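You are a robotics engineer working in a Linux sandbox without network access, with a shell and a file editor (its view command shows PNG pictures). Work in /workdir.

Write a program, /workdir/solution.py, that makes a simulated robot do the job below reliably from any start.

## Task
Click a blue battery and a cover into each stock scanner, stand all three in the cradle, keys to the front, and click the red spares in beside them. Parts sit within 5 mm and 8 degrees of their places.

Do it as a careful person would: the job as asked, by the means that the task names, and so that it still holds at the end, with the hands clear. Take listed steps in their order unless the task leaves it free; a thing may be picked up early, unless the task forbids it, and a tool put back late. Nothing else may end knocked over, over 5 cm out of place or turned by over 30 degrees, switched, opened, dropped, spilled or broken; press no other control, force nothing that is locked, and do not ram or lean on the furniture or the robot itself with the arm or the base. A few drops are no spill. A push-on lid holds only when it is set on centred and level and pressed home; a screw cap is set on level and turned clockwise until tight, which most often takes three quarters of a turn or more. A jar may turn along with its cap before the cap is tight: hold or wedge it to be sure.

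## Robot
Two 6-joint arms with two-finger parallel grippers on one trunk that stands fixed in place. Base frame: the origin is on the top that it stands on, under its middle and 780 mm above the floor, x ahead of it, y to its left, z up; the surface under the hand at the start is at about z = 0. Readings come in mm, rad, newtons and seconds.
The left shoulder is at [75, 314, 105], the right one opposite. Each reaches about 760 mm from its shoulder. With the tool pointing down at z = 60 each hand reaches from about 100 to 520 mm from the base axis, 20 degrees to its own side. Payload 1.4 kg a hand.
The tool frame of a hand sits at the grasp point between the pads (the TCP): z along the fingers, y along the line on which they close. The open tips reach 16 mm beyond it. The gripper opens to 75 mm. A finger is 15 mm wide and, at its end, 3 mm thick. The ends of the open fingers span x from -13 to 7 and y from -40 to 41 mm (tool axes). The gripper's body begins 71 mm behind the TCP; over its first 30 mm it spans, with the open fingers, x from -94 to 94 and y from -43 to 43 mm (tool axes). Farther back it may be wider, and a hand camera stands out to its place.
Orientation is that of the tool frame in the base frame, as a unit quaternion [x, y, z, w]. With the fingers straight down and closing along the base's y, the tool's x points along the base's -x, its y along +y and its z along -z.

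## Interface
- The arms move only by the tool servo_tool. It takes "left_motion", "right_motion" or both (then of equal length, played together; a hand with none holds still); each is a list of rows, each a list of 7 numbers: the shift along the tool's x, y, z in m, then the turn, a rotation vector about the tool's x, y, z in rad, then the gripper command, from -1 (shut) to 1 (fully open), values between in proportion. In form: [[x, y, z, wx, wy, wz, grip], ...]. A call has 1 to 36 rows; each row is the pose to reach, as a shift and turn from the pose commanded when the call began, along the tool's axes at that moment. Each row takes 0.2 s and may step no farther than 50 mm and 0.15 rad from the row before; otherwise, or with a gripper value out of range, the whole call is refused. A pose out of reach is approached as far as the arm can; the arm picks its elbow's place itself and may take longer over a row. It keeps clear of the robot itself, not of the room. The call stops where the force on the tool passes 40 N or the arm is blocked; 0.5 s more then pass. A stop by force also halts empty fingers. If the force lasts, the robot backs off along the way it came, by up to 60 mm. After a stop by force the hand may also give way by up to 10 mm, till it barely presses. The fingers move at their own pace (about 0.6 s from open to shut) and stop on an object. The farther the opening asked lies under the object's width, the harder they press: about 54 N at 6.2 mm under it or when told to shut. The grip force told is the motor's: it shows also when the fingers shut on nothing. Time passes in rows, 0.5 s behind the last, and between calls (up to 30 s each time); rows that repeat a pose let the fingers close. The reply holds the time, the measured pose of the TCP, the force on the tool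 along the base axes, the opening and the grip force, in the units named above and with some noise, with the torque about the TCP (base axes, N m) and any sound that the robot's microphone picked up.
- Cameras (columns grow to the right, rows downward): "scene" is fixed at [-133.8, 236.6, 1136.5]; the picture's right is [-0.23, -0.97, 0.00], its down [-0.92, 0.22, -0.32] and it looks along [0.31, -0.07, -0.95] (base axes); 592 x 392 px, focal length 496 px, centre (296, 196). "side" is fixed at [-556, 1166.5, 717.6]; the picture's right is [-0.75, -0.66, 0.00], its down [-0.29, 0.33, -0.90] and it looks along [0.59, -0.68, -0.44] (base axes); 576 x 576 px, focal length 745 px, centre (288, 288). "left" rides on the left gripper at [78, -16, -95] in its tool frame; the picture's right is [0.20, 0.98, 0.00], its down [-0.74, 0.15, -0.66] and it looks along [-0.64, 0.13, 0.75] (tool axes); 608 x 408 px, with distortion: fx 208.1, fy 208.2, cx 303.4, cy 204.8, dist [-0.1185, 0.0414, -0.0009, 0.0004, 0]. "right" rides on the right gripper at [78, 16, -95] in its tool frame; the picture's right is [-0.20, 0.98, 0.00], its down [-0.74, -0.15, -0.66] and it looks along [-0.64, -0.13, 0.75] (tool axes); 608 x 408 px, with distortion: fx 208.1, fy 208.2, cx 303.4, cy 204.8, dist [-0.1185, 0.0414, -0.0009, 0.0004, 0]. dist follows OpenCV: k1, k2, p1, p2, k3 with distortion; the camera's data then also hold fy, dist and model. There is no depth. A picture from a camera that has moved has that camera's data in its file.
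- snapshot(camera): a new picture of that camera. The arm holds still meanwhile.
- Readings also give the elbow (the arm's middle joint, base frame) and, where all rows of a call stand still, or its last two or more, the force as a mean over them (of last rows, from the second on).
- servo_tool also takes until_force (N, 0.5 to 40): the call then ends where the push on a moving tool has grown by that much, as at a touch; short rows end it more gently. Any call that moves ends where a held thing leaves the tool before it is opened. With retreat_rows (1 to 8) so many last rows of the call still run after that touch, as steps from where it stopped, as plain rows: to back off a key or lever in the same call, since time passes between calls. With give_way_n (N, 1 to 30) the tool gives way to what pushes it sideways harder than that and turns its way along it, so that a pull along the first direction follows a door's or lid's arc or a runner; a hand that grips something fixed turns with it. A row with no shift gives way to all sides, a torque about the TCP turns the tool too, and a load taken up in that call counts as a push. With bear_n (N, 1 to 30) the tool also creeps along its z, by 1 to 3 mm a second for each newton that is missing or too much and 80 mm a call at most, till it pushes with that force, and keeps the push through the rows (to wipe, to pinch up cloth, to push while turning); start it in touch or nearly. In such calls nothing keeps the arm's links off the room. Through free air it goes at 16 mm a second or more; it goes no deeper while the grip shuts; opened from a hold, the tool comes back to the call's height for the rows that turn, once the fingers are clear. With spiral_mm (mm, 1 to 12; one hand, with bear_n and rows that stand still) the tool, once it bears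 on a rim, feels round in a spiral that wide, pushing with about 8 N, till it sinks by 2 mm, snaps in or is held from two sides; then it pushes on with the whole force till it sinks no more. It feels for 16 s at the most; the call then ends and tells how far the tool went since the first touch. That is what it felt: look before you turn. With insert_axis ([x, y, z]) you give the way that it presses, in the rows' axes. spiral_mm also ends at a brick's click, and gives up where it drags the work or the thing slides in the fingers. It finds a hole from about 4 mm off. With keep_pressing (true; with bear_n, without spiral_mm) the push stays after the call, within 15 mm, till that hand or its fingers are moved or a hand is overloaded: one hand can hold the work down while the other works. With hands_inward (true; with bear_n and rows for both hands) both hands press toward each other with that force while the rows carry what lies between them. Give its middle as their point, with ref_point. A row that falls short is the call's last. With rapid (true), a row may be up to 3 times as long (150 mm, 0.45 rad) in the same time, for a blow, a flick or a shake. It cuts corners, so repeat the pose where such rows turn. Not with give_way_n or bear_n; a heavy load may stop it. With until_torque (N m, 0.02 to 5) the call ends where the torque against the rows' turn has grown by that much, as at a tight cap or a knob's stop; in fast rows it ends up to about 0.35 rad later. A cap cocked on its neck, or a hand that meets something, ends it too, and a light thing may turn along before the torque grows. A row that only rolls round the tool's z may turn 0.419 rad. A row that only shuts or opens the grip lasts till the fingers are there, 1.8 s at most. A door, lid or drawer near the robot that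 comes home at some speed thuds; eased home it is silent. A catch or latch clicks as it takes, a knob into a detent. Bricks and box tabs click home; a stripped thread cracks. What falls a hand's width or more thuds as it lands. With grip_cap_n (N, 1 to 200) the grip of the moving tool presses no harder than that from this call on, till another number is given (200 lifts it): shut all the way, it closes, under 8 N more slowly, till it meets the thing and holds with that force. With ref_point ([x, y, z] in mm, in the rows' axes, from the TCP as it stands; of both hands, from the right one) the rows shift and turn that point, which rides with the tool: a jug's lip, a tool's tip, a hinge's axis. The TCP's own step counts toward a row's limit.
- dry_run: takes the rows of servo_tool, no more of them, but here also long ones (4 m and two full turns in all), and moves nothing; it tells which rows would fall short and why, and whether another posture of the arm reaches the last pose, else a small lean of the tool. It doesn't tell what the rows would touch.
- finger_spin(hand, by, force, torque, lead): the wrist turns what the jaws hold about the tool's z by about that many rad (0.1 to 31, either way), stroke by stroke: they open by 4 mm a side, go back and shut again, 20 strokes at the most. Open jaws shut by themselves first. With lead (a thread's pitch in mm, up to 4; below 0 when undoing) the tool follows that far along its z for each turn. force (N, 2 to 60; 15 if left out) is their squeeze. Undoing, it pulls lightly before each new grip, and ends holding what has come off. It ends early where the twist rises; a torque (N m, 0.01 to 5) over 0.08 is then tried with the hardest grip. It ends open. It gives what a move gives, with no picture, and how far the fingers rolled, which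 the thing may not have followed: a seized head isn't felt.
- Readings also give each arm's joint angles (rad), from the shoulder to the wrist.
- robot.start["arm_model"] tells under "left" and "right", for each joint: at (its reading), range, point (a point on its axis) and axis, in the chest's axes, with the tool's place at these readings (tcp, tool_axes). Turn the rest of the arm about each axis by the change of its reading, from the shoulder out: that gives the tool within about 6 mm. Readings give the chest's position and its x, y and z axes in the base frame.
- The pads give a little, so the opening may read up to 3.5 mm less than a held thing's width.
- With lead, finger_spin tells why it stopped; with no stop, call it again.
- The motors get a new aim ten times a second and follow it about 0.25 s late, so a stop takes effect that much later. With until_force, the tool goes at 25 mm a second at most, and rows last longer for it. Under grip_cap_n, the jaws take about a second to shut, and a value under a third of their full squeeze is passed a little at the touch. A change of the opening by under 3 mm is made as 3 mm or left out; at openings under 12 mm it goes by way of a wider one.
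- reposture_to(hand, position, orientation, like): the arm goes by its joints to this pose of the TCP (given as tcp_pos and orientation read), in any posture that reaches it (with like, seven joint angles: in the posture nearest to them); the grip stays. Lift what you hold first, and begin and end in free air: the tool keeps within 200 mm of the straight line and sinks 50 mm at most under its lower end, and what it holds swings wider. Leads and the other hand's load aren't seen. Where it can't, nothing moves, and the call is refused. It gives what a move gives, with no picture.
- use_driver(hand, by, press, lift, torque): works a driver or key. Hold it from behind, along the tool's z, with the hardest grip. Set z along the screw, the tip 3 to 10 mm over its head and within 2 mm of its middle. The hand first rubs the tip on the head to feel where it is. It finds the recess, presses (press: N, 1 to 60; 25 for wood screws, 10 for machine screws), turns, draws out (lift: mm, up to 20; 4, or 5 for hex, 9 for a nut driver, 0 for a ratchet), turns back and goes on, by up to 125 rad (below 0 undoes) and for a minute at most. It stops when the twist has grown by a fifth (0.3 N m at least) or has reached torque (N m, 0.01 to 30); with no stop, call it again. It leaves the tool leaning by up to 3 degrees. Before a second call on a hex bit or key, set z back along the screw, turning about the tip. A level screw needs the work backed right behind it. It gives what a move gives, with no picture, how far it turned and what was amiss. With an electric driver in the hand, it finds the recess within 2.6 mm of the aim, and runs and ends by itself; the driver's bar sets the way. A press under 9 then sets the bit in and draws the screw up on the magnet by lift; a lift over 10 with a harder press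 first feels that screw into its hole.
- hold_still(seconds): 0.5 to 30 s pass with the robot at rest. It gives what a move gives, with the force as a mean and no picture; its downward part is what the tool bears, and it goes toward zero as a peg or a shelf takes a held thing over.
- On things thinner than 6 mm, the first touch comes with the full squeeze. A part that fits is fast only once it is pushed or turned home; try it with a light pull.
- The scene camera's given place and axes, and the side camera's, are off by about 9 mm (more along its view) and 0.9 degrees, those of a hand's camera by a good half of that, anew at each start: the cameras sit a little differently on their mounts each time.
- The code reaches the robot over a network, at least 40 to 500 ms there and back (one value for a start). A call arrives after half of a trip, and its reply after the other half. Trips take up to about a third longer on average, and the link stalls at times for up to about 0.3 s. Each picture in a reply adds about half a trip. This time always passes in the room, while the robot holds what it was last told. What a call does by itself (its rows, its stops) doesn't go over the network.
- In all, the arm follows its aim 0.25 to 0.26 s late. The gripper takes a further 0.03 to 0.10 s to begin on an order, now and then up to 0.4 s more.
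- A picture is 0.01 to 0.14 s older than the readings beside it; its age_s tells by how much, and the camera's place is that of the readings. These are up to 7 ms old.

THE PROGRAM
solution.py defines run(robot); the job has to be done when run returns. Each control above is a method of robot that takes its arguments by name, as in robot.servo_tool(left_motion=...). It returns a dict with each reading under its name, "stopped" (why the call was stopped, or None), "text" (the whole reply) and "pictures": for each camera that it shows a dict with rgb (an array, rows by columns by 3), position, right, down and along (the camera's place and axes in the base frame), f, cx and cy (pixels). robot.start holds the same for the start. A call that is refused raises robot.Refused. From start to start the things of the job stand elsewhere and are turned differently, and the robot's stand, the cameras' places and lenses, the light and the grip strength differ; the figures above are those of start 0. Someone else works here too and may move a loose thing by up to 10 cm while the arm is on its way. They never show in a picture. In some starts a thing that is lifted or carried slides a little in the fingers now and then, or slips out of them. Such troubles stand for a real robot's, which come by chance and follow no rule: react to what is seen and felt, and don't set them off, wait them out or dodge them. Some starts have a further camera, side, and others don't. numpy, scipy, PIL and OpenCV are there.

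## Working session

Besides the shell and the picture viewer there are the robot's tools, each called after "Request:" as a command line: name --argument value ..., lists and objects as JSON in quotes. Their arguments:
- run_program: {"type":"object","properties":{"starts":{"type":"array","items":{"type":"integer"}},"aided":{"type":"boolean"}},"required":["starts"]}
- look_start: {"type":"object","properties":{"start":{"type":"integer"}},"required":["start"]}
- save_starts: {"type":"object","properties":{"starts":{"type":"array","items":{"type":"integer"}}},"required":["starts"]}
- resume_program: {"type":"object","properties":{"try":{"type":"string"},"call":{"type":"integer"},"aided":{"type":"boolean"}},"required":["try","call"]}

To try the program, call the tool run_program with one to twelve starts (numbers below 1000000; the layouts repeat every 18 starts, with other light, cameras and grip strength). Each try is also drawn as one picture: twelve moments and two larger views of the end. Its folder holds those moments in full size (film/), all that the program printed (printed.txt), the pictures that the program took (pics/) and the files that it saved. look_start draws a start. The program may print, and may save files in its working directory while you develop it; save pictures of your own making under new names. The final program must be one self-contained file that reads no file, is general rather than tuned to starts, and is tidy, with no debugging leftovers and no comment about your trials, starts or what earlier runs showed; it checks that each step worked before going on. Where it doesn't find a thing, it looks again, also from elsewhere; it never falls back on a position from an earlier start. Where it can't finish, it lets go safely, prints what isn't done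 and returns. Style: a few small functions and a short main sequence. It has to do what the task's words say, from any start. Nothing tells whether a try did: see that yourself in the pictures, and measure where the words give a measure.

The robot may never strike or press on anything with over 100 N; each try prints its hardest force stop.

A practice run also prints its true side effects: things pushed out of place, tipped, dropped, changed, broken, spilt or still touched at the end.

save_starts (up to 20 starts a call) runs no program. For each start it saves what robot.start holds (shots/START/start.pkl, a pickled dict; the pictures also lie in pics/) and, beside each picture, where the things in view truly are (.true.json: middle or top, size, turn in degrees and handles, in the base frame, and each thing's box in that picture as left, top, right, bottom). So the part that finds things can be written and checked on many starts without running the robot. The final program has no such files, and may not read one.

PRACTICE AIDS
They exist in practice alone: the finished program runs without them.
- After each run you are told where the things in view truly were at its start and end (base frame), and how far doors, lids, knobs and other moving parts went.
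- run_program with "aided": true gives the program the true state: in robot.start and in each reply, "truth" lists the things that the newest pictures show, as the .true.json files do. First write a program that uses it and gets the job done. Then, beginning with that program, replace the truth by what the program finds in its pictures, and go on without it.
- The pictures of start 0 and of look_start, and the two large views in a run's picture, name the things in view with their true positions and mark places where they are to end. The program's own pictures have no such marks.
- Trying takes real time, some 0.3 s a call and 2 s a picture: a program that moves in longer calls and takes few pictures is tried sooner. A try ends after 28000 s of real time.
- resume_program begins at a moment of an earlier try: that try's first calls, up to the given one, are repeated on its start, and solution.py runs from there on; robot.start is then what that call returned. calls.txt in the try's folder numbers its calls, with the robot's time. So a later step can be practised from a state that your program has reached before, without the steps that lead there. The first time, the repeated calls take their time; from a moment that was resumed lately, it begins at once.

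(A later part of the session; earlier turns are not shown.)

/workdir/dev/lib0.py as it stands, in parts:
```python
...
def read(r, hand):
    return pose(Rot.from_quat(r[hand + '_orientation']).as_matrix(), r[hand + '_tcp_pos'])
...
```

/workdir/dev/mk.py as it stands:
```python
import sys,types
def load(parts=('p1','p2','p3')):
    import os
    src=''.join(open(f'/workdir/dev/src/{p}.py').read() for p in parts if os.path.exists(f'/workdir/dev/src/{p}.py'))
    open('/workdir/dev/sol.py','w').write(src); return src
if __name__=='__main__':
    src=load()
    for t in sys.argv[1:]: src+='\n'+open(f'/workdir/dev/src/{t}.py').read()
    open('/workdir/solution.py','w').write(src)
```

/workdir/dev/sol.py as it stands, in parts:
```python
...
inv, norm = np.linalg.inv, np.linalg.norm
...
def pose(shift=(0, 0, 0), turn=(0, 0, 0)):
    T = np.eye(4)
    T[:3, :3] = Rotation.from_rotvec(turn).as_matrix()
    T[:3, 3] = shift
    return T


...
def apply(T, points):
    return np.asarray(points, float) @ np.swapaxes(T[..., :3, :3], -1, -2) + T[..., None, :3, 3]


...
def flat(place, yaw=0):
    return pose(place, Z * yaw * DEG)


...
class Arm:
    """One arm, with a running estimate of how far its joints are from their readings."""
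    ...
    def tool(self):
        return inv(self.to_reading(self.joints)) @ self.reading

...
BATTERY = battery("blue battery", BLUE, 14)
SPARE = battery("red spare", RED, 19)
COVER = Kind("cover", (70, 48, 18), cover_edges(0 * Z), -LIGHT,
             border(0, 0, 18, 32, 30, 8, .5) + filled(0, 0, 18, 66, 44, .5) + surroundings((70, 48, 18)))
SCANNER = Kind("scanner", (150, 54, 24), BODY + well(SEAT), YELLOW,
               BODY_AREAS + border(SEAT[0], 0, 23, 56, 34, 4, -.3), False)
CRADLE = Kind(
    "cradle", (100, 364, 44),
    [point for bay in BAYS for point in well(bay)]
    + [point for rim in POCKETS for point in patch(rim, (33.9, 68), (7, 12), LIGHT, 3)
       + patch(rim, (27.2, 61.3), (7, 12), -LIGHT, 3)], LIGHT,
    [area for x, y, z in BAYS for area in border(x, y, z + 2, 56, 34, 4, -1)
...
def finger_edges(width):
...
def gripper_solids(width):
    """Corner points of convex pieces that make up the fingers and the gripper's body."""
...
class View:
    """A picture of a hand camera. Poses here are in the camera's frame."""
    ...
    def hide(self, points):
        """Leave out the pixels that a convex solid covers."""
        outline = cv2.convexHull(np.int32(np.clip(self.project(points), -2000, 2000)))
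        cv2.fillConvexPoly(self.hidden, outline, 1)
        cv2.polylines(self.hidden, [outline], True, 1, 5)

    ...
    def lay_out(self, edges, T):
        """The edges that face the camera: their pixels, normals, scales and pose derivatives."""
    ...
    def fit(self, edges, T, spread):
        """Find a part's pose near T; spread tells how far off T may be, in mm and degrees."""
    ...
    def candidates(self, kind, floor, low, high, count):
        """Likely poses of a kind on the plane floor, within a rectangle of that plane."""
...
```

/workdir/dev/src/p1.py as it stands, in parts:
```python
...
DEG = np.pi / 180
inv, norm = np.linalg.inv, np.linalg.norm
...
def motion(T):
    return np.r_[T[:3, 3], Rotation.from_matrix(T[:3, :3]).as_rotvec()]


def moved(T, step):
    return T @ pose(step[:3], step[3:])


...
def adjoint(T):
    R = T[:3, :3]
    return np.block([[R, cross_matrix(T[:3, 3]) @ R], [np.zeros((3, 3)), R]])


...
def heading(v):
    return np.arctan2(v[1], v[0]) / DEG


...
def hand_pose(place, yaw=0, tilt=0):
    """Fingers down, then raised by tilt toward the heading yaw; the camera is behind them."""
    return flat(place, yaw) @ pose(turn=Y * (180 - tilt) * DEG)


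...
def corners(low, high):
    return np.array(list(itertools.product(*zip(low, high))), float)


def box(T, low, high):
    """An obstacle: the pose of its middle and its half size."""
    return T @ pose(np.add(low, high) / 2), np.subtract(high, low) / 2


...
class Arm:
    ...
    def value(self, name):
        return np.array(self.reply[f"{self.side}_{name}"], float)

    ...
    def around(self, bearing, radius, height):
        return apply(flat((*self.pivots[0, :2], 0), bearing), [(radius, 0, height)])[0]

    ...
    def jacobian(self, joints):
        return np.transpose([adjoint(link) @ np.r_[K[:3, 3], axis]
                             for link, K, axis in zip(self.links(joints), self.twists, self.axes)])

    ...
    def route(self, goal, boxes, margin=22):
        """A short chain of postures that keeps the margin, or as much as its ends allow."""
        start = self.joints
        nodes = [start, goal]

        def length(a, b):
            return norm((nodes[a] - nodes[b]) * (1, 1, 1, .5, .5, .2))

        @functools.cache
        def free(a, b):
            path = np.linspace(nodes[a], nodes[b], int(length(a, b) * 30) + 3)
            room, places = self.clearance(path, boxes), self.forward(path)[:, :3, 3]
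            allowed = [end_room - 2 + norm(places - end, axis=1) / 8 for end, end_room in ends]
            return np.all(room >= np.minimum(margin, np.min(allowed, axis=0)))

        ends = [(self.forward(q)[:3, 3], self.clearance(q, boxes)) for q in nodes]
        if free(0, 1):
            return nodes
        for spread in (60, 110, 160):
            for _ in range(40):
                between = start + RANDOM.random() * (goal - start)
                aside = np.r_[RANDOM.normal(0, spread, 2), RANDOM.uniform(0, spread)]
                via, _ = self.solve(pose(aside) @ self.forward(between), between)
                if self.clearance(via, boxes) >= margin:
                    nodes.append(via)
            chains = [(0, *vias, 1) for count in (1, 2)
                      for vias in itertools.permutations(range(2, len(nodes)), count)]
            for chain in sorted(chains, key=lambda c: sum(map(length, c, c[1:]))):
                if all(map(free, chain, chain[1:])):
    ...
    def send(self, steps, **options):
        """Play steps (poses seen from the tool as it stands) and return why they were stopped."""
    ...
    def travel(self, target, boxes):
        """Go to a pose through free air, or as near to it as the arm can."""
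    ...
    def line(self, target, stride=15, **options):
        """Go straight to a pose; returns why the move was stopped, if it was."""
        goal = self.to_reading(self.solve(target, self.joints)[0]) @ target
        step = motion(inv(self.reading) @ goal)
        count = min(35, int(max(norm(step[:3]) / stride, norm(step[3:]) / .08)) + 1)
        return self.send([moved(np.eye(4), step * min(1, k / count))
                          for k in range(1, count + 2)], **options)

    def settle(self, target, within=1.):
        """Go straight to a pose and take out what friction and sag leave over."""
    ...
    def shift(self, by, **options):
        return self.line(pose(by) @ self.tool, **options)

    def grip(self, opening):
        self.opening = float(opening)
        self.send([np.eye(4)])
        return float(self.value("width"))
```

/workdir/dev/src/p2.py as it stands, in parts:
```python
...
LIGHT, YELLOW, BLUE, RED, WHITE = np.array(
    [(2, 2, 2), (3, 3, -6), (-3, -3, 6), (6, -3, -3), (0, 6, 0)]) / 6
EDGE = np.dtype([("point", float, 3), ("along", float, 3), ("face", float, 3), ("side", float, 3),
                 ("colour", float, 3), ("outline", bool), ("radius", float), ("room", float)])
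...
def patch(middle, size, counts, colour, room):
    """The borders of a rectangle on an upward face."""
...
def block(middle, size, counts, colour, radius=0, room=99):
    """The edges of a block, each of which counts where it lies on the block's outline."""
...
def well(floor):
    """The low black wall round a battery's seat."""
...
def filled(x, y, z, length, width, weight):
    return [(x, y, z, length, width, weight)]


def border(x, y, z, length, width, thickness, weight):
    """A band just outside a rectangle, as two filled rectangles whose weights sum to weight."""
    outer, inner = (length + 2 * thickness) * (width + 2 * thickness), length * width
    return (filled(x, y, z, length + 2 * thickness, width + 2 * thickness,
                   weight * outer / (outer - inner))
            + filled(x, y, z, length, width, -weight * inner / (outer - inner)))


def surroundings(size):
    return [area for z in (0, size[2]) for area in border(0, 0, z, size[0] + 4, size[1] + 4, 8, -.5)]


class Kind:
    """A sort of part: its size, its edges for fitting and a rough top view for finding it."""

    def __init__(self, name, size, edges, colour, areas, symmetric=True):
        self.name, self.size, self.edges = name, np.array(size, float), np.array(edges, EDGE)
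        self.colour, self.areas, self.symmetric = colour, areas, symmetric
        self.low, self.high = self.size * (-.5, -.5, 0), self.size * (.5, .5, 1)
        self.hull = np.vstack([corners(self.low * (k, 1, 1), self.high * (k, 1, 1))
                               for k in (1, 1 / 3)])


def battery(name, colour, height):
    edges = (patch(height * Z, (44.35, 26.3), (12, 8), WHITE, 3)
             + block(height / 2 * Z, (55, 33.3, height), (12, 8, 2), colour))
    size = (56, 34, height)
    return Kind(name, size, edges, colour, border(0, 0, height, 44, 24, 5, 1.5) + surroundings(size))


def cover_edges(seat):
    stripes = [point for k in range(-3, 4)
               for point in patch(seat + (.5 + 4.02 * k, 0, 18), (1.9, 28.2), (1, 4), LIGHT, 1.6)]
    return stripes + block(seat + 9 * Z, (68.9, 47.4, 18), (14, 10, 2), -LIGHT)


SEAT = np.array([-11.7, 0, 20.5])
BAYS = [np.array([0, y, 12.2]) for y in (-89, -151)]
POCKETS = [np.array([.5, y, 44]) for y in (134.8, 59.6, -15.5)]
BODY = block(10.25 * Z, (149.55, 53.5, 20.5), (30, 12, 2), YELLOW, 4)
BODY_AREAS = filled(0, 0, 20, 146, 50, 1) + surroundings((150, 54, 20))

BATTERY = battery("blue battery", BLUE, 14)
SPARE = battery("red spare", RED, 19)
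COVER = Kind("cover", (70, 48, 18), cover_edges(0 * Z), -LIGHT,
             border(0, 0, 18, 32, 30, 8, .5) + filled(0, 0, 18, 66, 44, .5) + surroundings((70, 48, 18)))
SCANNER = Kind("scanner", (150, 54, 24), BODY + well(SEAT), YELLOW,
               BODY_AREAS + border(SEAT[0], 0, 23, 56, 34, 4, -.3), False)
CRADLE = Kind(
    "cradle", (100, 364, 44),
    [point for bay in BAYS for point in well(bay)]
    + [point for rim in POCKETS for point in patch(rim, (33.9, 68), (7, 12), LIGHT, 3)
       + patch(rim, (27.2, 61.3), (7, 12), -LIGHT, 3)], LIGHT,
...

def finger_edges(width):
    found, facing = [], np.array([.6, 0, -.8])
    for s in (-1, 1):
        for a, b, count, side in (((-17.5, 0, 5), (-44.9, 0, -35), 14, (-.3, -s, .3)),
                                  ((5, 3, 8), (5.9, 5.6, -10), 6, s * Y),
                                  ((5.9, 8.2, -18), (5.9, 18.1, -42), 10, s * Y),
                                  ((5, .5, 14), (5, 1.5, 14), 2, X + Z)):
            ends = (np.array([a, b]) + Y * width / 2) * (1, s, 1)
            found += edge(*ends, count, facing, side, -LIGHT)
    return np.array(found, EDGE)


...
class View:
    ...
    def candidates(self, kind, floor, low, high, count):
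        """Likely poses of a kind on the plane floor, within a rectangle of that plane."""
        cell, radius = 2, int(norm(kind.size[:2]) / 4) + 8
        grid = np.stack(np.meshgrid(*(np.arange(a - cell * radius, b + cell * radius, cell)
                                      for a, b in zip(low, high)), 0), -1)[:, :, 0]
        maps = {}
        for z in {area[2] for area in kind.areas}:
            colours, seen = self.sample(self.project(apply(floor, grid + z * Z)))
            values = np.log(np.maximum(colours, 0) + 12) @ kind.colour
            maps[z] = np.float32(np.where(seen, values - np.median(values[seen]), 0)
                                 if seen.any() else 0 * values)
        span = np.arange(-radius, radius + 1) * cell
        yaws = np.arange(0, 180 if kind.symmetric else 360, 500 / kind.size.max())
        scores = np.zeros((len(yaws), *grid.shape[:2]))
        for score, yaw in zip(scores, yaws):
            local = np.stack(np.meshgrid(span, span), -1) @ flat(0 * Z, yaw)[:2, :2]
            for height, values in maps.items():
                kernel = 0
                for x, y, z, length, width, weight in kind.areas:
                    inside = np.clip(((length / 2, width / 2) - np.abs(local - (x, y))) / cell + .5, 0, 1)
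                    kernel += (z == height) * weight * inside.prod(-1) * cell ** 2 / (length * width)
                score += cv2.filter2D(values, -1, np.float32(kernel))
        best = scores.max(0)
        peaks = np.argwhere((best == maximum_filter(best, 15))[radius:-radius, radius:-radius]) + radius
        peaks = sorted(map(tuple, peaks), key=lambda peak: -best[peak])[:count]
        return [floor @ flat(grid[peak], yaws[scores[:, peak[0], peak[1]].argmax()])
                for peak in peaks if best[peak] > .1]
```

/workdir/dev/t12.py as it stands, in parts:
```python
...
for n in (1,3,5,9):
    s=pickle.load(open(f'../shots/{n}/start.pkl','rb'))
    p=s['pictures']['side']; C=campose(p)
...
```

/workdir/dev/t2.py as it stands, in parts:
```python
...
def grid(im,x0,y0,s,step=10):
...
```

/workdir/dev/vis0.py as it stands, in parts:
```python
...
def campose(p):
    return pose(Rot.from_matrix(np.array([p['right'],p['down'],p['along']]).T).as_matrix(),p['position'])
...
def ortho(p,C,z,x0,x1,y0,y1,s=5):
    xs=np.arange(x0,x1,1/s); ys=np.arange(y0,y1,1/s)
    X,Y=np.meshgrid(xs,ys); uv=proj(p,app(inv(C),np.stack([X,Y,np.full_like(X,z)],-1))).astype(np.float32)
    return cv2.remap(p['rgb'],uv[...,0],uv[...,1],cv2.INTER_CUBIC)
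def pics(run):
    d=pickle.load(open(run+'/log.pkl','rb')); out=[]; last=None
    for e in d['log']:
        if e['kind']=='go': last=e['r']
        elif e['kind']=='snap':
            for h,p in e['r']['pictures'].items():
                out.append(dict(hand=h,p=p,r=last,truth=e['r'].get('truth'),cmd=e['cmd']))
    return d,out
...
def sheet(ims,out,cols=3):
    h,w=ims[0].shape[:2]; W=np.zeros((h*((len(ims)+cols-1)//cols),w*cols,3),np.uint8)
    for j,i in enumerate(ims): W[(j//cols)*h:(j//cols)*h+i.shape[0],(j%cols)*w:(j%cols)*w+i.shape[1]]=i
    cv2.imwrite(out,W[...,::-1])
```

```bash
cd /workdir/dev; cat > dv.py <<'E'
import mk; mk.load()
from sol import *
import vis0,pickle,time,types
from vis0 import sheet
np.set_printoptions(suppress=True,precision=2,linewidth=200)
KIND={'stock scanner':SCANNER,'scanner battery':BATTERY,'spare battery':SPARE,'battery cover':COVER,'scanner cradle':CRADLE}
def tp(t): return flat((t['centre'][0],t['centre'][1],t['foot_top_z'][0]),t['yaw']+90)
def overlay(v,items,s=2,gain=1.5,raw=None):
    im=cv2.resize(np.clip((v.image if raw is None else raw)*gain,0,255).astype(np.uint8),None,fx=s,fy=s,interpolation=cv2.INTER_CUBIC)
    h=cv2.resize(v.hidden,None,fx=s,fy=s)>.5; im[h^cv2.erode(h.astype(np.uint8),np.ones((3,3))).astype(bool)]=(255,0,255)
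    for (e,T),col in zip(items,[(0,255,0),(255,60,60),(0,200,255),(255,255,255)]*9):
        for u in (v.lay_out(e,T)[1]+.5)*s-.5: cv2.circle(im,tuple(np.round(u*16).astype(int)),14,col,-1,cv2.LINE_AA,4)
    return im
E
cat > t14.py <<'E'
from dv import *
ims=[]
for run,i in [('004_start1',0),('003_start0',6)]:
    d,P=vis0.pics('../runs/'+run); rob=types.SimpleNamespace(start=d['start']); a=Arm(rob,'right')
    es=[e for e in P if e['hand']=='right' and e['r']['right_width']>74]
    v=View(dict(es[0]['p'],rgb=np.mean([e['p']['rgb'] for e in es],0)))
    a.mount=inv(v.fit(finger_edges(75),inv(a.mount),(4,4,4,.3,.3,.3))[0])
    e=P[i];a.reply=e['r']; v=View(e['p']); C=a.tool@a.mount
    for s in gripper_solids(e['r'][a.side+'_width']): v.hide(apply(inv(a.mount),s))
    its=[]
    for t in e['truth']:
        if 'cover' in t['name']:
            M,c,s=v.fit(COVER.edges,inv(C)@tp(t),(6,6,6,2.5,2.5,4)); print(s,(C@M)[:3,3],t['centre']); its.append((COVER.edges,M))
    print([ (C@T)[:3,3] for T in v.candidates(COVER,inv(C)@pose(8*Z),(110,-450),(540,0),5)])
    ims.append(overlay(v,its,2,2.))
sheet(ims,'../pics/a.png',1)
E
python3 t14.py
```

```text
0.860655737704918 [ 382.56 -293.46    6.66] [381.0, -295.0, 17.0]
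0.875 [ 470.58 -213.21    6.09] [467.0, -212.0, 17.0]
1.0 [ 470.27 -295.79    6.08] [469.0, -295.0, 17.0]
[array([ 434., -214.,    8.]), array([ 512., -226.,    8.]), array([ 354., -290.,    8.]), array([ 430., -294.,    8.]), array([ 382., -292.,    8.])]
0.5619047619047619 [ 383.22 -248.13    6.86] [381.0, -245.0, 17.0]
1.0 [ 468.82 -164.23    6.54] [467.0, -162.0, 17.0]
0.9259259259259259 [ 471.37 -247.19    5.87] [469.0, -245.0, 17.0]
[array([ 434., -162.,    8.]), array([ 510., -154.,    8.]), array([ 440., -238.,    8.]), array([ 402., -240.,    8.]), array([ 384., -208.,    8.])]
```

View /workdir/pics/a.png

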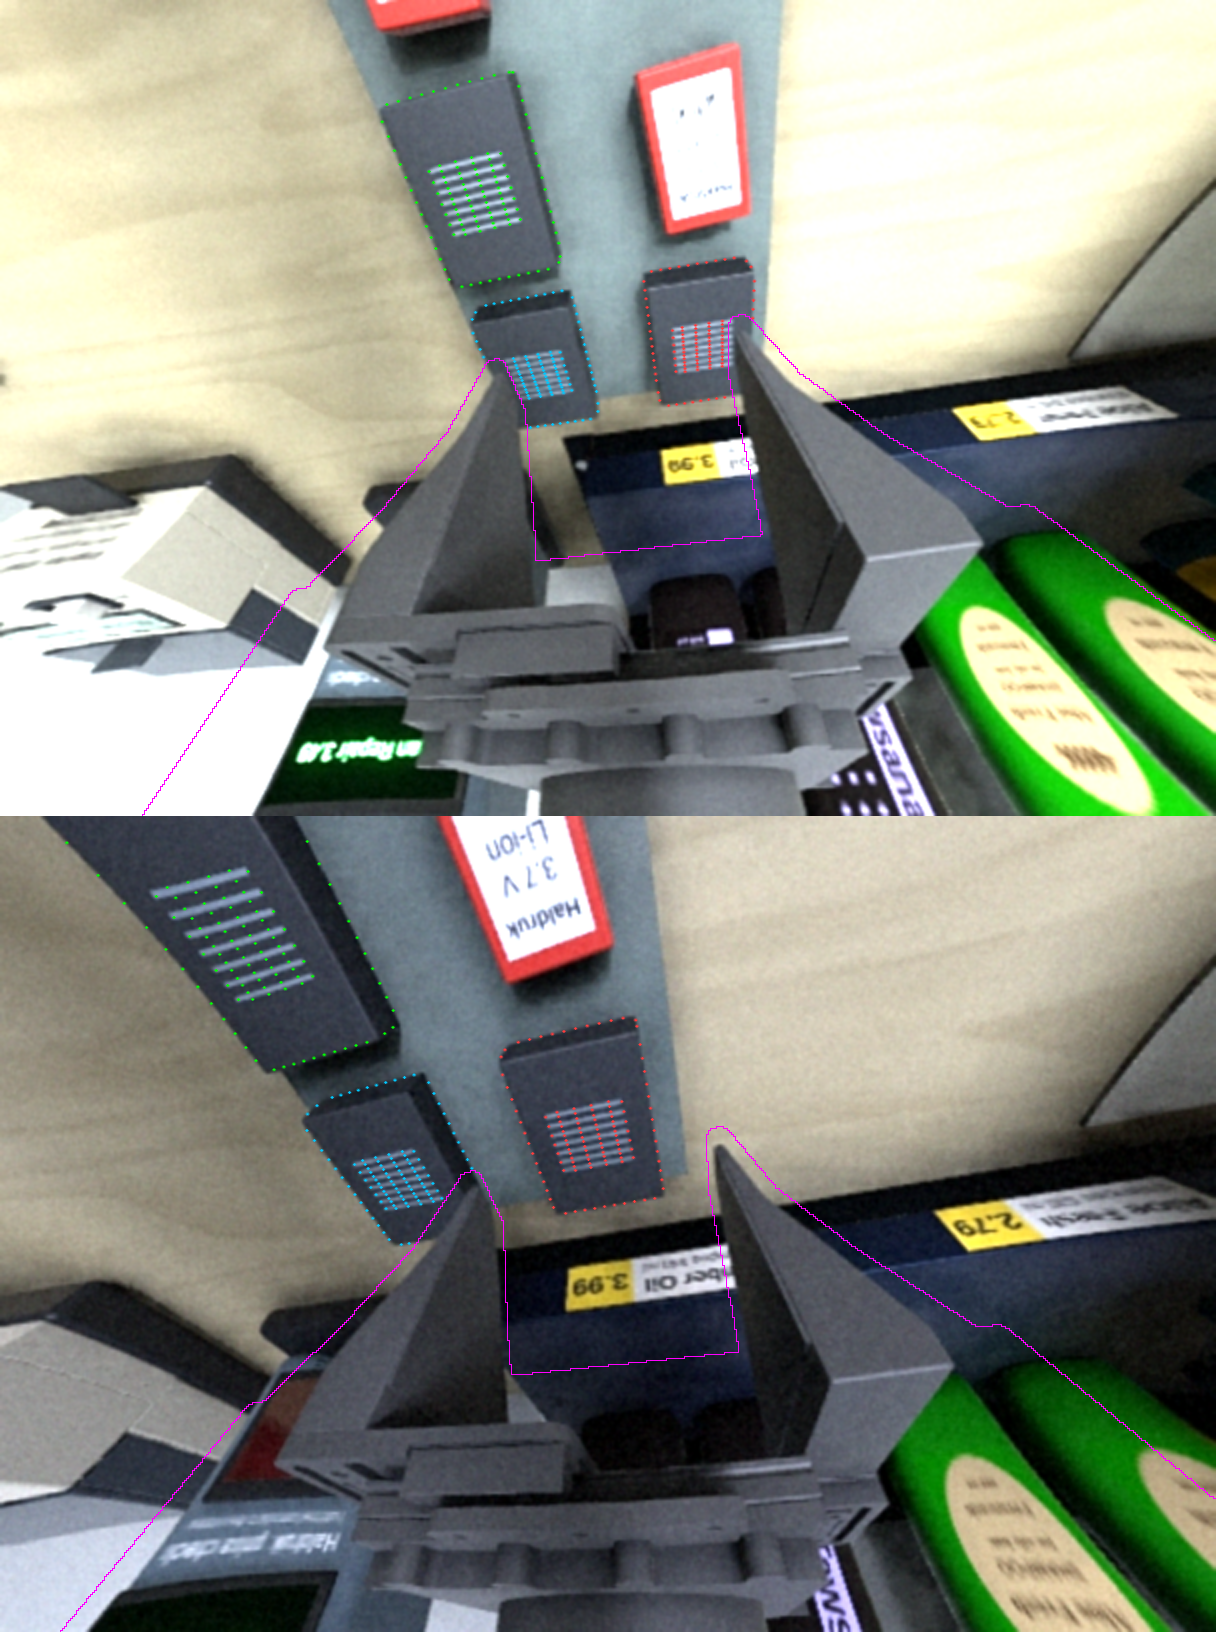

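```bash
cd /workdir/dev/src; python3 - <<'E'
s=open('p2.py').read()
a=s.index('class Kind:'); b=s.index('def finger_edges')
s=s[:a]+'''class Kind:
    """A sort of part: its size, its edges for fitting and a rough top view for finding it."""

    def __init__(self, name, size, edges, colour, areas, yaws):
        self.name, self.size, self.edges = name, np.array(size, float), np.array(edges, EDGE)
        self.colour, self.areas, self.yaws = colour, areas, yaws
        self.low, self.high = self.size * (-.5, -.5, 0), self.size * (.5, .5, 1)
        self.hull = np.vstack([corners(self.low * (k, 1, 1), self.high * (k, 1, 1))
                               for k in (1, 1 / 3)])


def battery_edges(seat, colour, height):
    return (patch(seat + height * Z, (44.35, 26.3), (12, 8), WHITE, 3)
            + block(seat + height / 2 * Z, (55, 33.3, height), (12, 8, 2), colour))


def battery(name, colour, height):
    size = (56, 34, height)
    return Kind(name, size, battery_edges(0 * Z, colour, height), colour,
                border(0, 0, height, 44, 24, 5, 1.5) + surroundings(size), range(0, 180, 10))


def cover_edges(seat):
    stripes = [point for k in range(-3, 4)
               for point in patch(seat + (.5 + 4.02 * k, 0, 18), (1.9, 28.2), (1, 4), LIGHT, 1.6)]
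    return stripes + block(seat + 9 * Z, (68.9, 47.4, 18), (14, 10, 2), -LIGHT)


def scanner(name, height, fittings, middle):
    body = block(10.25 * Z, (149.55, 53.5, 20.5), (30, 12, 2), YELLOW, 4)
    areas = filled(0, 0, 20, 146, 50, 1) + surroundings((150, 54, 20)) + middle
    return Kind(name, (150, 54, height), body + fittings, YELLOW, areas, range(0, 360, 8))


SEAT = np.array([-11.7, 0, 20.5])
BAYS = [np.array([0, y, 12.2]) for y in (-89, -151)]
POCKETS = [np.array([.5, y, 44]) for y in (134.8, 59.6, -15.5)]

BATTERY = battery("blue battery", BLUE, 14)
SPARE = battery("red spare", RED, 19)
COVER = Kind("cover", (70, 48, 18), cover_edges(0 * Z), LIGHT,
             filled(0, 0, 18, 26, 26, 1) + border(0, 0, 18, 32, 32, 6, -1)
             + filled(-26, 0, 18, 12, 42, -.2) + filled(26, 0, 18, 12, 42, -.2)
             + border(0, 0, 9, 80, 58, 6, .4), range(0, 180, 10))
EMPTY = scanner("scanner", 24, well(SEAT), border(SEAT[0], 0, 23, 56, 34, 4, -.3))
LOADED = scanner("scanner with battery", 35, battery_edges(SEAT + 3.6 * Z, BLUE, 10.4),
                 filled(SEAT[0], 0, 34, 56, 34, -.7))
CLOSED = scanner("scanner with cover", 39, cover_edges(SEAT), filled(SEAT[0], 0, 38, 66, 44, -.9))
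CRADLE = Kind(
    "cradle", (100, 364, 44),
    [point for bay in BAYS for point in well(bay)]
    + [point for rim in POCKETS for point in patch(rim, (33.9, 68), (7, 12), LIGHT, 3)
       + patch(rim, (27.2, 61.3), (7, 12), -LIGHT, 3)], LIGHT,
    [area for x, y, z in BAYS for area in border(x, y, z + 2, 56, 34, 4, -1)
     + border(x, y, z + 2, 66, 44, 6, .5) + filled(x, y, z + 2, 48, 26, .5)]
    + [area for x, y, z in POCKETS for area in border(x, y, z, 27, 61, 4, .7)
       + filled(x, y, z, 22, 56, -.7)], range(-21, 22, 3))


'''+s[b:]
a=s.index('        span = np.arange(-radius'); b=s.index('        best = scores.max(0)')
s=s[:a]+'''        scores = np.zeros((len(kind.yaws), *grid.shape[:2]))
        for score, yaw in zip(scores, kind.yaws):
            for z, values in maps.items():
                score += cv2.filter2D(values, -1, top_view(kind, z, yaw, cell, radius))
'''+s[b:]
s=s.replace("yaws[scores[:, peak","kind.yaws[scores[:, peak")
s=s.replace('''def finger_edges''','''@functools.cache
def top_view(kind, height, yaw, cell, radius):
    """A kind's areas at one height as a correlation kernel."""
    span = np.arange(-radius, radius + 1) * cell
    local, kernel = np.stack(np.meshgrid(span, span), -1) @ flat(0 * Z, yaw)[:2, :2], 0
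    for x, y, z, length, width, weight in kind.areas:
        if z == height:
            inside = np.clip(((length / 2, width / 2) - np.abs(local - (x, y))) / cell + .5, 0, 1)
            kernel += weight * inside.prod(-1) * cell ** 2 / (length * width)
    return np.float32(kernel)


def finger_edges''')
open('p2.py','w').write(s)
E
cat > p3.py <<'E'


# ---------------------------------------------------------------- looking

class Part:
    def __init__(self, kind, T):
        self.kind, self.pose, self.in_hand, self.done = kind, T, None, False


class Hand(Arm):
    """An arm with its camera."""

    def __init__(self, robot, side):
        super().__init__(robot, side)
        self.given_mount, self.finger_pictures = self.mount, []

    @property
    def camera(self):
        return self.tool @ self.mount

    def calibrate(self, picture):
        """Find where the camera really sits from the open fingers, seen on many backgrounds."""
        self.finger_pictures.append(picture["rgb"])
        view = View({**picture, "rgb": np.mean(self.finger_pictures, 0)})
        T, _, share = view.fit(finger_edges(75), inv(self.given_mount), (4, 4, 4, .3, .3, .3))
        if share > .7:
            self.mount = inv(T)

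    def view(self):
        picture = self.robot.snapshot(camera=self.side)["pictures"][self.side]
        width = self.value("width")
        if width > 74.5 and len(self.finger_pictures) < 8:
            self.calibrate(picture)
        view = View(picture)
        for solid in gripper_solids(width):
            view.hide(apply(inv(self.mount), solid))
        return view

    def locate(self, view, kind, guess, spread):
        """The pose of a part that lies flat near the guess, and how well it matches."""
        seen, covariance, share = view.fit(kind.edges, inv(self.camera) @ guess, spread)
        T = self.camera @ seen
        off_level = motion(inv(flat((*T[:2, 3], 6), heading(T[:3, 0]))) @ T)[2:5]
        A = np.tile((adjoint(inv(T)) @ self.jacobian(self.joints))[2:5], 2)
        weight = inv(A @ self.doubt @ A.T + covariance[2:5, 2:5]
                     + np.diag([5, .25 * DEG, .25 * DEG]) ** 2)
        if share < .7 or off_level @ weight @ off_level > 30:
            return None, 0
        gain = self.doubt @ A.T @ weight
        self.errors -= gain @ off_level
        self.doubt -= gain @ A @ self.doubt
        T = self.camera @ moved(seen, -covariance[:, 2:5] @ weight @ off_level)
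        return flat(T[:3, 3], heading(T[:3, 0])), share

    def detect(self, view, kind, middle, radius, count=5):
        """The poses of the parts of a kind that lie round middle."""
        low, high = np.subtract(middle[:2], radius), np.add(middle[:2], radius)
        camera, found = self.camera, []
        for seen in view.candidates(kind, inv(camera) @ pose(6 * Z), low, high, count):
            T, share = self.locate(view, kind, camera @ seen, (5, 5, 5, 2, 2, 5))
            if share:
                found.append((share, T))
        return [T for _, T in sorted(found, key=lambda match: -match[0])]


class Bench:
    """The two hands and what is known of the parts before them."""

    def __init__(self, robot):
        self.left, self.right, self.parts = Hand(robot, "left"), Hand(robot, "right"), []

    def all(self, *kinds):
        return [part for part in self.parts if part.kind in kinds]

    def obstacles(self, *but):
        boxes = [box(np.eye(4), (-500, -1200, -200), (1200, 1200, 0)),
                 box(np.eye(4), (-80, -55, 0), (30, 55, 900))]
        for cradle in self.all(CRADLE):
            card = cradle.pose @ pose((78, 2, -8), 26 * DEG * Y)
            boxes += [box(card, (0, -214, 0), (200, 214, 300)),
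                      box(cradle.pose, (295, -900, -8), (600, 900, 260))]
        return boxes + [box(part.pose, part.kind.low, part.kind.high) for part in self.parts
                        if part.in_hand is None and part not in but]

    def go(self, hand, target, *but):
        hand.travel(target, self.obstacles(*but))

    def survey(self, hand, kinds, lookouts):
        for bearing, radius, tilt in lookouts:
            self.go(hand, hand_pose(hand.around(bearing, radius, 150), bearing, tilt))
            view = hand.view()
            for kind in kinds:
                for T in hand.detect(view, kind, hand.around(bearing, radius + 3 * tilt, 0), 190):
                    if all(norm((T - part.pose)[:2, 3]) > 30 for part in self.parts):
                        self.parts.append(Part(kind, T))
E
cat > tail.py <<'E'


# ================= dev instrumentation
import pickle as _pk, time as _tm, traceback as _tb
np.set_printoptions(suppress=True, precision=1, linewidth=220)
_LOG = []; _OUT = open('dev.txt', 'w'); _S = dict(n=0, truth=[], pic=None)
def say(*a):
    print('[%d]' % _S['n'], *a, file=_OUT, flush=True)
class _Proxy:
    def __init__(s, robot):
        s._r = robot; s.start = robot.start; s.Refused = robot.Refused; _S['truth'] = robot.start.get('truth') or []
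    def __getattr__(s, name):
        def call(**kw):
            _S['n'] += 1
            r = getattr(s._r, name)(**kw)
            if name == 'snapshot':
                _S['pic'] = (_S['n'], kw['camera'])
                if r.get('truth'): _S['truth'] = r['truth']
                _LOG.append(dict(n=_S['n'], name=name, kw=kw, truth=r.get('truth'), pic={k: v for k, v in r['pictures'][kw['camera']].items() if k != 'rgb'}))
            else:
                _LOG.append(dict(n=_S['n'], name=name, kw=kw, r={k: v for k, v in r.items() if k not in ('pictures', 'truth')}))
                extra = [l for l in r['text'].split('\n') if not l.startswith(('time_s', 'left_', 'right_', 'chest', 'left joints', 'right joints'))]
                opts = {k: v for k, v in kw.items() if 'motion' not in k}
                h = 'left' if 'left_motion' in kw else 'right'
                if extra or r.get('stopped') or opts:
                    say('   ', h, 't=%.0f' % r['time_s'], opts, 'p', r[h + '_tcp_pos'], 'F', r[h + '_ft_force'], 'w', r[h + '_width'], '|', ' / '.join(extra)[:400])
            return r
        return call
def six(T): return motion(T) * (1, 1, 1, 1 / DEG, 1 / DEG, 1 / DEG)
def xyzw(T): return np.r_[T[:3, 3], heading(T[:3, 0])]
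def truth(*keys):
    return [(t['name'][-7:], t['centre'], t.get('yaw'), t.get('tilt')) for t in _S['truth'] if any(k in t['name'] for k in keys) and 'cradle' not in t['name']]
_fit = View.fit
def _logged_fit(self, edges, T, spread):
    out = _fit(self, edges, T, spread)
    name = next((k for k, v in globals().items() if isinstance(v, Kind) and v.edges is edges), None)
    if name or out[2] > 0:
        _LOG.append(dict(n=_S['n'], name='fit', pic=_S['pic'], kind=name, edges=None if name else edges, T0=T, spread=spread, T=out[0], cov=out[1], share=out[2], hidden=cv2.imencode('.png', np.uint8(self.hidden * 255))[1]))
    return out
View.fit = _logged_fit
_view = Hand.view
def _logged_view(self):
    v = _view(self)
    _LOG.append(dict(n=_S['n'], name='view', side=self.side, tool=self.tool, mount=self.mount, errors=self.errors.copy(), doubt=self.doubt.copy(), reply={k: x for k, x in self.reply.items() if k not in ('pictures', 'truth')}))
    return v
Hand.view = _logged_view
_main = run
def run(robot):
    t0 = _tm.process_time()
    try:
        _main(_Proxy(robot))
    except BaseException:
        say(_tb.format_exc()); print(_tb.format_exc()[-600:])
    finally:
        say('cpu', _tm.process_time() - t0)
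        _pk.dump(dict(start={k: v for k, v in robot.start.items() if k != 'pictures'}, log=_LOG), open('log.pkl', 'wb'))
E
cat > x1.py <<'E'
def relook(b, hand, part, spread=(6, 6, 5, 1.5, 1.5, 4), view=None):
    view = view or hand.view()
    T, share = hand.locate(view, part.kind, part.pose, spread)
    if not share:
        f = hand.detect(view, part.kind, part.pose[:3, 3], 40); T = f[0]
    say('look', part.kind.name, 'share %.2f' % share, xyzw(T), 'moved', six(inv(part.pose) @ T), 'dq', hand.offsets / DEG)
    part.pose = T
def inhand(hand, view=None):
    view = view or hand.view(); p = hand.load
    M, cov, share = view.fit(p.kind.edges, inv(hand.mount) @ p.in_hand, (3, 2, 3, 1.5, 4, 1.5))
    say('inhand %.2f' % share, six(inv(p.in_hand) @ hand.mount @ M), 'sd', np.sqrt(np.diag(cov)) * (1, 1, 1, 57, 57, 57))
    if share > .6: p.in_hand = hand.mount @ M
    view.hide(apply(inv(hand.mount) @ p.in_hand, p.kind.hull))
    return view
def take(b, hand, part, grasp, opening):
    b.go(hand, pose(50 * Z) @ part.pose @ grasp); hand.grip(opening)
    relook(b, hand, part)
    hand.settle(pose(25 * Z) @ part.pose @ grasp)
    relook(b, hand, part)
    hand.settle(pose(22 * Z) @ part.pose @ grasp)
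    hand.line(part.pose @ grasp, until_force=12)
    say('at grasp', six(inv(part.pose @ grasp) @ hand.tool))
    hand.settle(part.pose @ grasp)
    say('at grasp', six(inv(part.pose @ grasp) @ hand.tool))
    relook(b, hand, part)
    part.in_hand = inv(hand.tool) @ part.pose
    say('width', hand.grip(0), hand.value('grip_force')); hand.load = part
    inhand(hand)
    hand.shift(40 * Z); inhand(hand)
def drop(hand, opening):
    p = hand.load; p.pose = hand.tool @ p.in_hand; p.in_hand = None; hand.load = None
    hand.grip(opening)
def run(robot):
    b = Bench(robot); L, R = b.left, b.right
    b.survey(L, [EMPTY, CRADLE], [(70, 230, 20), (45, 260, 25), (10, 200, 5), (-25, 200, 5)])
    b.survey(R, [BATTERY, SPARE, COVER], [(5, 200, 5), (30, 220, 10), (22, 330, 20), (5, 330, 20)])
    for p in b.parts: say(p.kind.name, xyzw(p.pose))
    for h in (L, R): say(h.side, six(inv(h.given_mount) @ h.mount), h.offsets / DEG)
    cr = b.all(CRADLE)[0]
    s = min(b.all(EMPTY), key=lambda p: p.pose[0, 3])
    take(b, L, s, hand_pose((0, 0, 18)), 75)
    spot = cr.pose @ flat((0, -280, 0), -90)
    b.go(L, pose(30 * Z) @ spot @ inv(s.in_hand)); inhand(L)
    L.line(pose(-8 * Z) @ spot @ inv(s.in_hand), until_force=8)
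    say('touch at', six(inv(spot) @ L.tool @ s.in_hand)); drop(L, 75); s.pose = flat(s.pose[:3, 3], heading(s.pose[:3, 0]))
    L.shift(50 * Z); relook(b, L, s)
    b.go(L, hand_pose(L.around(30, 200, 150), 30, 10))
    for kind, nxt, h in ((BATTERY, LOADED, 21.5), (COVER, CLOSED, 19)):
        if not b.all(kind):
            b.parts.append(Part(kind, cr.pose @ flat((138, -515, 0))))
        p = min(b.all(kind), key=lambda p: p.pose[0, 3])
        if abs((heading(p.pose[:3, 0]) - R.bearing(p.pose[:3, 3]) + 180) % 360 - 180) > 90: p.pose = p.pose @ flat(0 * Z, 180)
        take(b, R, p, hand_pose((0, 0, h)), kind.size[1] + 16)
        seat = lambda: s.pose @ flat(SEAT, 180)
        up = 4 if kind is BATTERY else 14
        b.go(R, pose((up + 30) * Z) @ seat() @ inv(p.in_hand))
        for hh in (14, 6, 6):
            relook(b, R, s, view=inhand(R))
            R.settle(pose((up + hh) * Z) @ seat() @ inv(p.in_hand), .4)
            say('rel', six(inv(seat()) @ R.tool @ p.in_hand))
        R.line(pose(-5 * Z) @ seat() @ inv(p.in_hand), until_force=8)
        say('rel', six(inv(seat()) @ R.tool @ p.in_hand)); relook(b, R, s, view=inhand(R)); say('rel', six(inv(seat()) @ R.tool @ p.in_hand), truth('stock', 'ner batt', 'cover'))
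        R.send([np.eye(4)] * 10, bear_n=28)
        say('rel', six(inv(seat()) @ R.tool @ p.in_hand)); relook(b, R, s, view=inhand(R)); say('rel', six(inv(seat()) @ R.tool @ p.in_hand), truth('stock', 'ner batt', 'cover'))
        drop(R, kind.size[1] + 16); b.parts.remove(p); s.kind = nxt
        R.shift(40 * Z); relook(b, R, s)
E
cd ..; python3 mk.py x1 tail; python3 -c "import sys; sys.path.insert(0,'..'); import os; os.chdir('/tmp'); sys.path.insert(0,'/workdir'); import solution"
```

```text
(no output)
```

Request:
run_program --starts '[3]' --aided true

```text
start 3: the program ran to its end; ended at 97 s after 41 calls; force stops 0; side effects: none; picture: runs/005_start3/film.png
truly, at the start (base frame, mm): stock scanner middle [425.0, 535.0, 21.0], turned -88.0 degrees; stock scanner middle [423.0, 635.0, 21.0], turned -93.0 degrees; stock scanner middle [263.0, 585.0, 21.0], turned -89.0 degrees; scanner battery middle [217.0, -160.0, 15.0], turned -87.0 degrees; scanner battery middle [219.0, -240.0, 15.0], turned -94.0 degrees; scanner battery middle [299.0, -160.0, 15.0], turned -88.0 degrees; spare battery middle [301.0, -240.0, 18.0], turned -92.0 degrees; spare battery middle [381.0, -160.0, 18.0], turned -85.0 degrees; battery cover middle [381.0, -245.0, 17.0], turned -90.0 degrees; battery cover middle [467.0, -162.0, 17.0], turned -90.0 degrees; battery cover middle [469.0, -245.0, 17.0], turned -90.0 degrees; rubber stamp middle [250.0, -320.0, 39.0], turned -90.0 degrees; price checker middle [612.0, -345.0, 104.0], turned -90.0 degrees; scanner cradle middle [243.0, 270.0, 30.0], turned -90.0 degrees; block of goods-in forms middle [265.0, -460.0, 5.0], turned -90.0 degrees; ticket printer switch middle [525.0, -524.0, 103.0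], slid to 0.0 (shut 0.0, open 14.0)
truly, at the end (base frame, mm): stock scanner middle [425.0, 535.0, 21.0], turned -88.0 degrees; stock scanner middle [423.0, 635.0, 21.0], turned -93.0 degrees; stock scanner middle [252.0, -5.0, 21.0], turned 179.0 degrees; scanner battery middle [221.0, -121.0, 15.0], turned -93.0 degrees; scanner battery middle [219.0, -240.0, 15.0], turned -94.0 degrees; scanner battery middle [299.0, -160.0, 15.0], turned -88.0 degrees; spare battery middle [301.0, -240.0, 18.0], turned -92.0 degrees; spare battery middle [381.0, -160.0, 18.0], turned -85.0 degrees; battery cover middle [381.0, -245.0, 17.0], turned -90.0 degrees; battery cover middle [467.0, -162.0, 17.0], turned -90.0 degrees; battery cover middle [469.0, -245.0, 17.0], turned -90.0 degrees; rubber stamp middle [250.0, -320.0, 39.0], turned -90.0 degrees; scanner cradle middle [243.0, 270.0, 30.0], turned -90.0 degrees; leaflet middle [419.0, 240.0, 133.0], turned -88.0 degrees; kit board middle [345.0, 200.0, 4.0], turned -90.0 degrees; block of goods-in forms middle [265.0, -460.0, 5.0], turned -90.0 degrees
truly, parts that move: ticket printer switch slides from 0 (shut) to 14 (open) mm: 0 at the start, 0 to 0 on the way, 0 at the end; price checker switch slides from 0 (shut) to 14 (open) mm: 0 at the start, 0 to 0 on the way, 0 at the end; kitchen scale tare button slides from 0 (shut) to 2 (open) mm: -0 at the start, -0 to -0 on the way, -0 at the end
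Traceback (most recent call last):
  File "solution.py", line 785, in run
    _main(_Proxy(robot))
    ~~~~~^^^^^^^^^^^^^^^
  File "solution.py", line 720, in run
    take(b, R, p, hand_pose((0, 0, h)), kind.size[1] + 16)
    ~~~~^^^^^^^^^^^^^^^^^^^^^^^^^^^^^^^^^^^^^^^^^^^^^^^^^^
  File "solution.py", line 684, in take
    relook(b, hand, part)
    ~~~~~~^^^^^^^^^^^^^^^
  File "solution.py", line 672, in relook
    f = hand.detect(view, part.kind, part.pose[:3, 3], 40); T = f[0]
                                                                ~^^^
IndexError: list index out of range
```

```bash
cd /workdir/runs/005_start3; cut -c1-260 dev.txt | head -60
```

```text
[16] scanner [251.8 594.3   3.6   1.9]
[16] scanner [416.1 540.3   4.9   2.7]
[16] scanner [413.2 641.5   5.1  -2.1]
[16] cradle [235.4 269.6   4.7   0.5]
[16] cradle [236.5 194.5   5.2   0.5]
[16] blue battery [ 220.5 -251.1    5.1    0.5]
[16] blue battery [ 209.9 -168.7    4.2    7.4]
[16] blue battery [ 292.1 -162.9    5.1    6.6]
[16] red spare [ 299.3 -243.9    6.6    2.2]
[16] red spare [ 372.1 -158.1    6.2    9.7]
[16] left [-5.1  0.1  0.9 -0.1  0.1  0.2] [-0.   0.4  0.4  2.3 -0.5 -0.6]
[16] right [-1.4  3.8 -0.8  0.1  0.3  0.3] [-0.   0.1  0.1  1.1  1.7  1.2]
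[19] look scanner share 0.92 [255.2 588.4   6.4   1.7] moved [ 3.2 -6.   2.8  0.   0.  -0.2] dq [-0.   0.5  0.4  2.2 -0.8 -0.7]
[21] look scanner share 0.88 [256.7 586.7   6.4   1.2] moved [ 1.4 -1.7 -0.   0.   0.  -0.5] dq [-0.   0.5  0.4  2.2 -1.  -0.9]
[23]     left t=55 {'until_force': 12} p [262.5, 596.2, 28.7] F [0.3, -0.1, 0.4] w 75.0 | 
[23] at grasp [-0.  -0.7 -0.2 -0.  -0.2 -0.2]
[24] at grasp [ 0.5 -0.4 -0.   0.1 -0.   0.1]
[25] look scanner share 0.80 [255.7 586.4   6.1   1.1] moved [-1.  -0.3 -0.3  0.   0.  -0. ] dq [-0.   0.5  0.4  2.3 -1.  -0.9]
[26] width 53.6 56.2
[27] inhand 0.84 [-0.  -0.2 -0.1  0.1 -0.2  0.2] sd [0.1 0.1 0.1 0.3 0.1 0.1]
[29] inhand 0.79 [ 0.   0.2 -0.1  0.3  0.   0.2] sd [0.1 0.1 0.1 0.3 0.1 0.1]
[30]     left t=70 {} p [157.3, 212.2, 135.1] F [7.0, -1.4, 4.9] w 53.6 | the left upper arm leant on something, up to 10 N
[31]     left t=75 {} p [241.3, -20.6, 61.2] F [-0.6, 0.6, -1.7] w 53.6 | the left upper arm leant on something, up to 16 N
[32] inhand 0.76 [-1.3 -0.3  1.6 -1.4  6.3 -1. ] sd [0.1 0.1 0.1 0.3 0.1 0.1]
[33]     left t=78 {'until_force': 8} p [243.8, -19.5, 28.1] F [0.0, 0.4, -0.6] w 53.6 | stopped in row 3 (left hand): the force on the tool changed by as much as was asked; the commanded pose now lies on the row's line, as far along as the tool got
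[33] touch at [-1.5 -0.7  2.1 -0.4  1.2 -0.5]
[36] look scanner share 0.88 [242.6 -10.    7.1 -90.1] moved [ 1.1  5.4  0.3  0.   0.  -0.1] dq [ 0.   0.5  0.3  1.8  0.8 -0.8]
[41] Traceback (most recent call last):
  File "solution.py", line 785, in run
    _main(_Proxy(robot))
    ~~~~~^^^^^^^^^^^^^^^
  File "solution.py", line 720, in run
    take(b, R, p, hand_pose((0, 0, h)), kind.size[1] + 16)
    ~~~~^^^^^^^^^^^^^^^^^^^^^^^^^^^^^^^^^^^^^^^^^^^^^^^^^^
  File "solution.py", line 684, in take
    relook(b, hand, part)
    ~~~~~~^^^^^^^^^^^^^^^
  File "solution.py", line 672, in relook
    f = hand.detect(view, part.kind, part.pose[:3, 3], 40); T = f[0]
                                                                ~^^^
IndexError: list index out of range

[41] cpu 15.868752036
```

View /workdir/runs/005_start3/film.png

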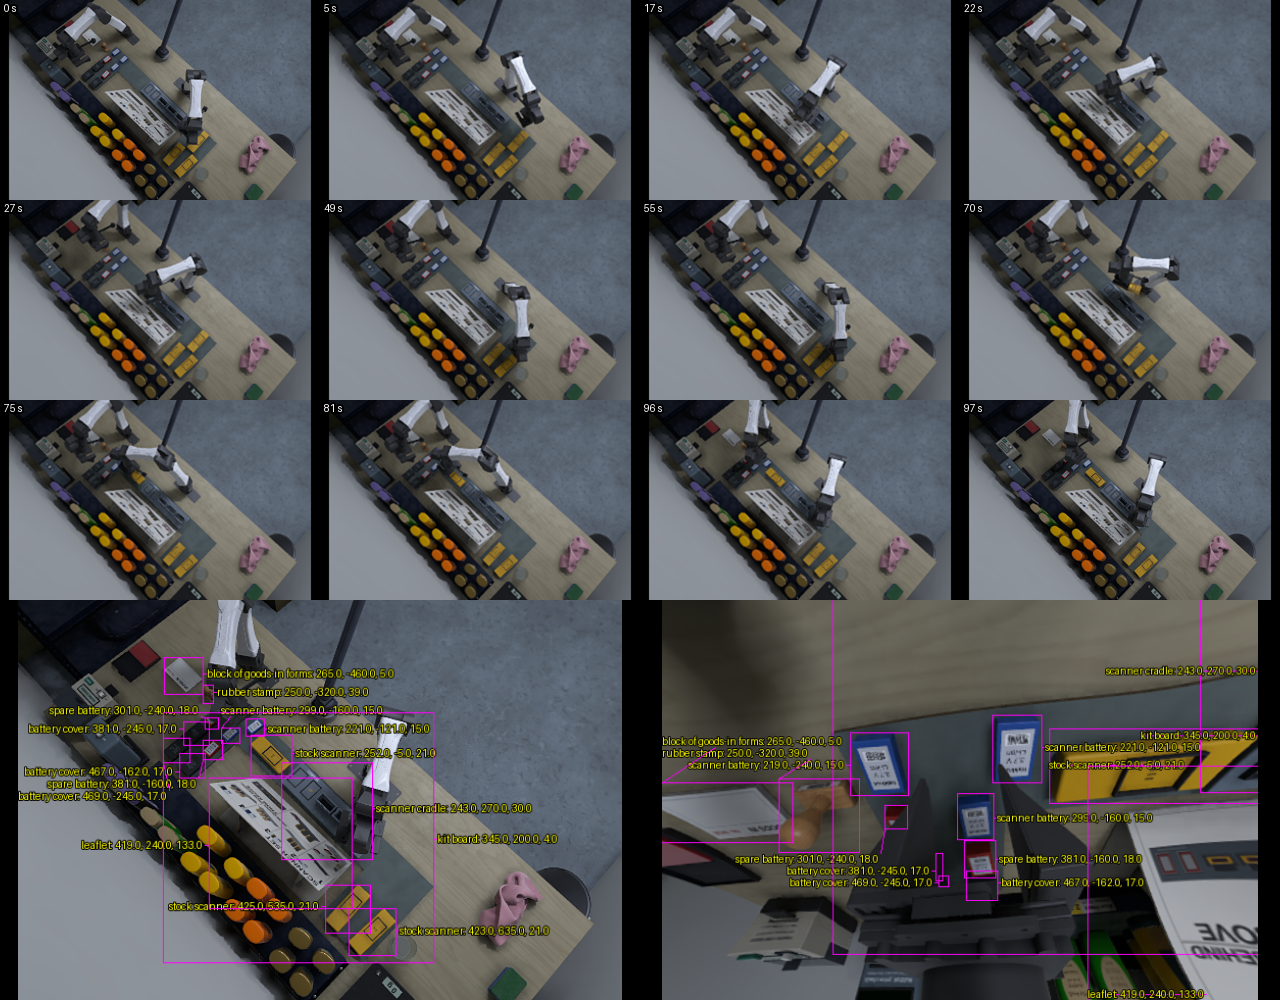

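```bash
cd /workdir/dev; cat >> dv.py <<'E'
import glob,json
from PIL import Image
def loadrun(pat):
    d=sorted(glob.glob('/workdir/runs/'+pat))[-1]; L=pickle.load(open(d+'/log.pkl','rb')); L['dir']=d; return L
def getview(L,n):
    e=next(e for e in L['log'] if e['n']==n and e['name']=='snapshot'); cam=e['kw']['camera']
    p=dict(e['pic'],rgb=np.array(Image.open(f"{L['dir']}/pics/{n:03d}_{cam}.png").convert('RGB')))
    v=View(p); v.raw=p['rgb']; v.truth=e['truth']
    w=next((x for x in L['log'] if x['n']==n and x['name']=='view'),None)
    if w:
        v.tool,v.mount,v.side,v.info=w['tool'],w['mount'],w['side'],w
        for s in gripper_solids(w['reply'][cam+'_width']): v.hide(apply(inv(v.mount),s))
    return v
def snaps(L): return [e['n'] for e in L['log'] if e['name']=='snapshot']
E
cat > t15.py <<'E'
from dv import *
L=loadrun('005*')
for n in snaps(L):
    v=getview(L,n); print(n,v.side,[t['centre'] for t in v.truth if 'leaflet' in t['name']],end='; ')
ims=[]
for n in range(18):
    s=pickle.load(open(f'../shots/{n}/start.pkl','rb')); p=s['pictures']['left']
    im=vis0.ortho(p,vis0.campose(p),0,280,440,380-50*(n==1),580-50*(n==1),1.5)
    im=np.clip(im*(110/im.mean()),0,255).astype(np.uint8)
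    for y in range(400,580,20): cv2.putText(im,str(y),(0,int((y-380)*1.5)+4),0,.35,(255,0,0),1); cv2.line(im,(28,int((y-380)*1.5)),(36,int((y-380)*1.5)),(255,0,0))
    cv2.putText(im,str(n),(200,20),0,.6,(255,0,0),2); ims.append(im)
sheet(ims,'../pics/a.png',6)
E
python3 t15.py
```

```text
Traceback (most recent call last):
  File "/workdir/dev/t15.py", line 1, in <module>
    from dv import *
  File "/workdir/dev/dv.py", line 6, in <module>
    KIND={'stock scanner':SCANNER,'scanner battery':BATTERY,'spare battery':SPARE,'battery cover':COVER,'scanner cradle':CRADLE}
                          ^^^^^^^
NameError: name 'SCANNER' is not defined
```

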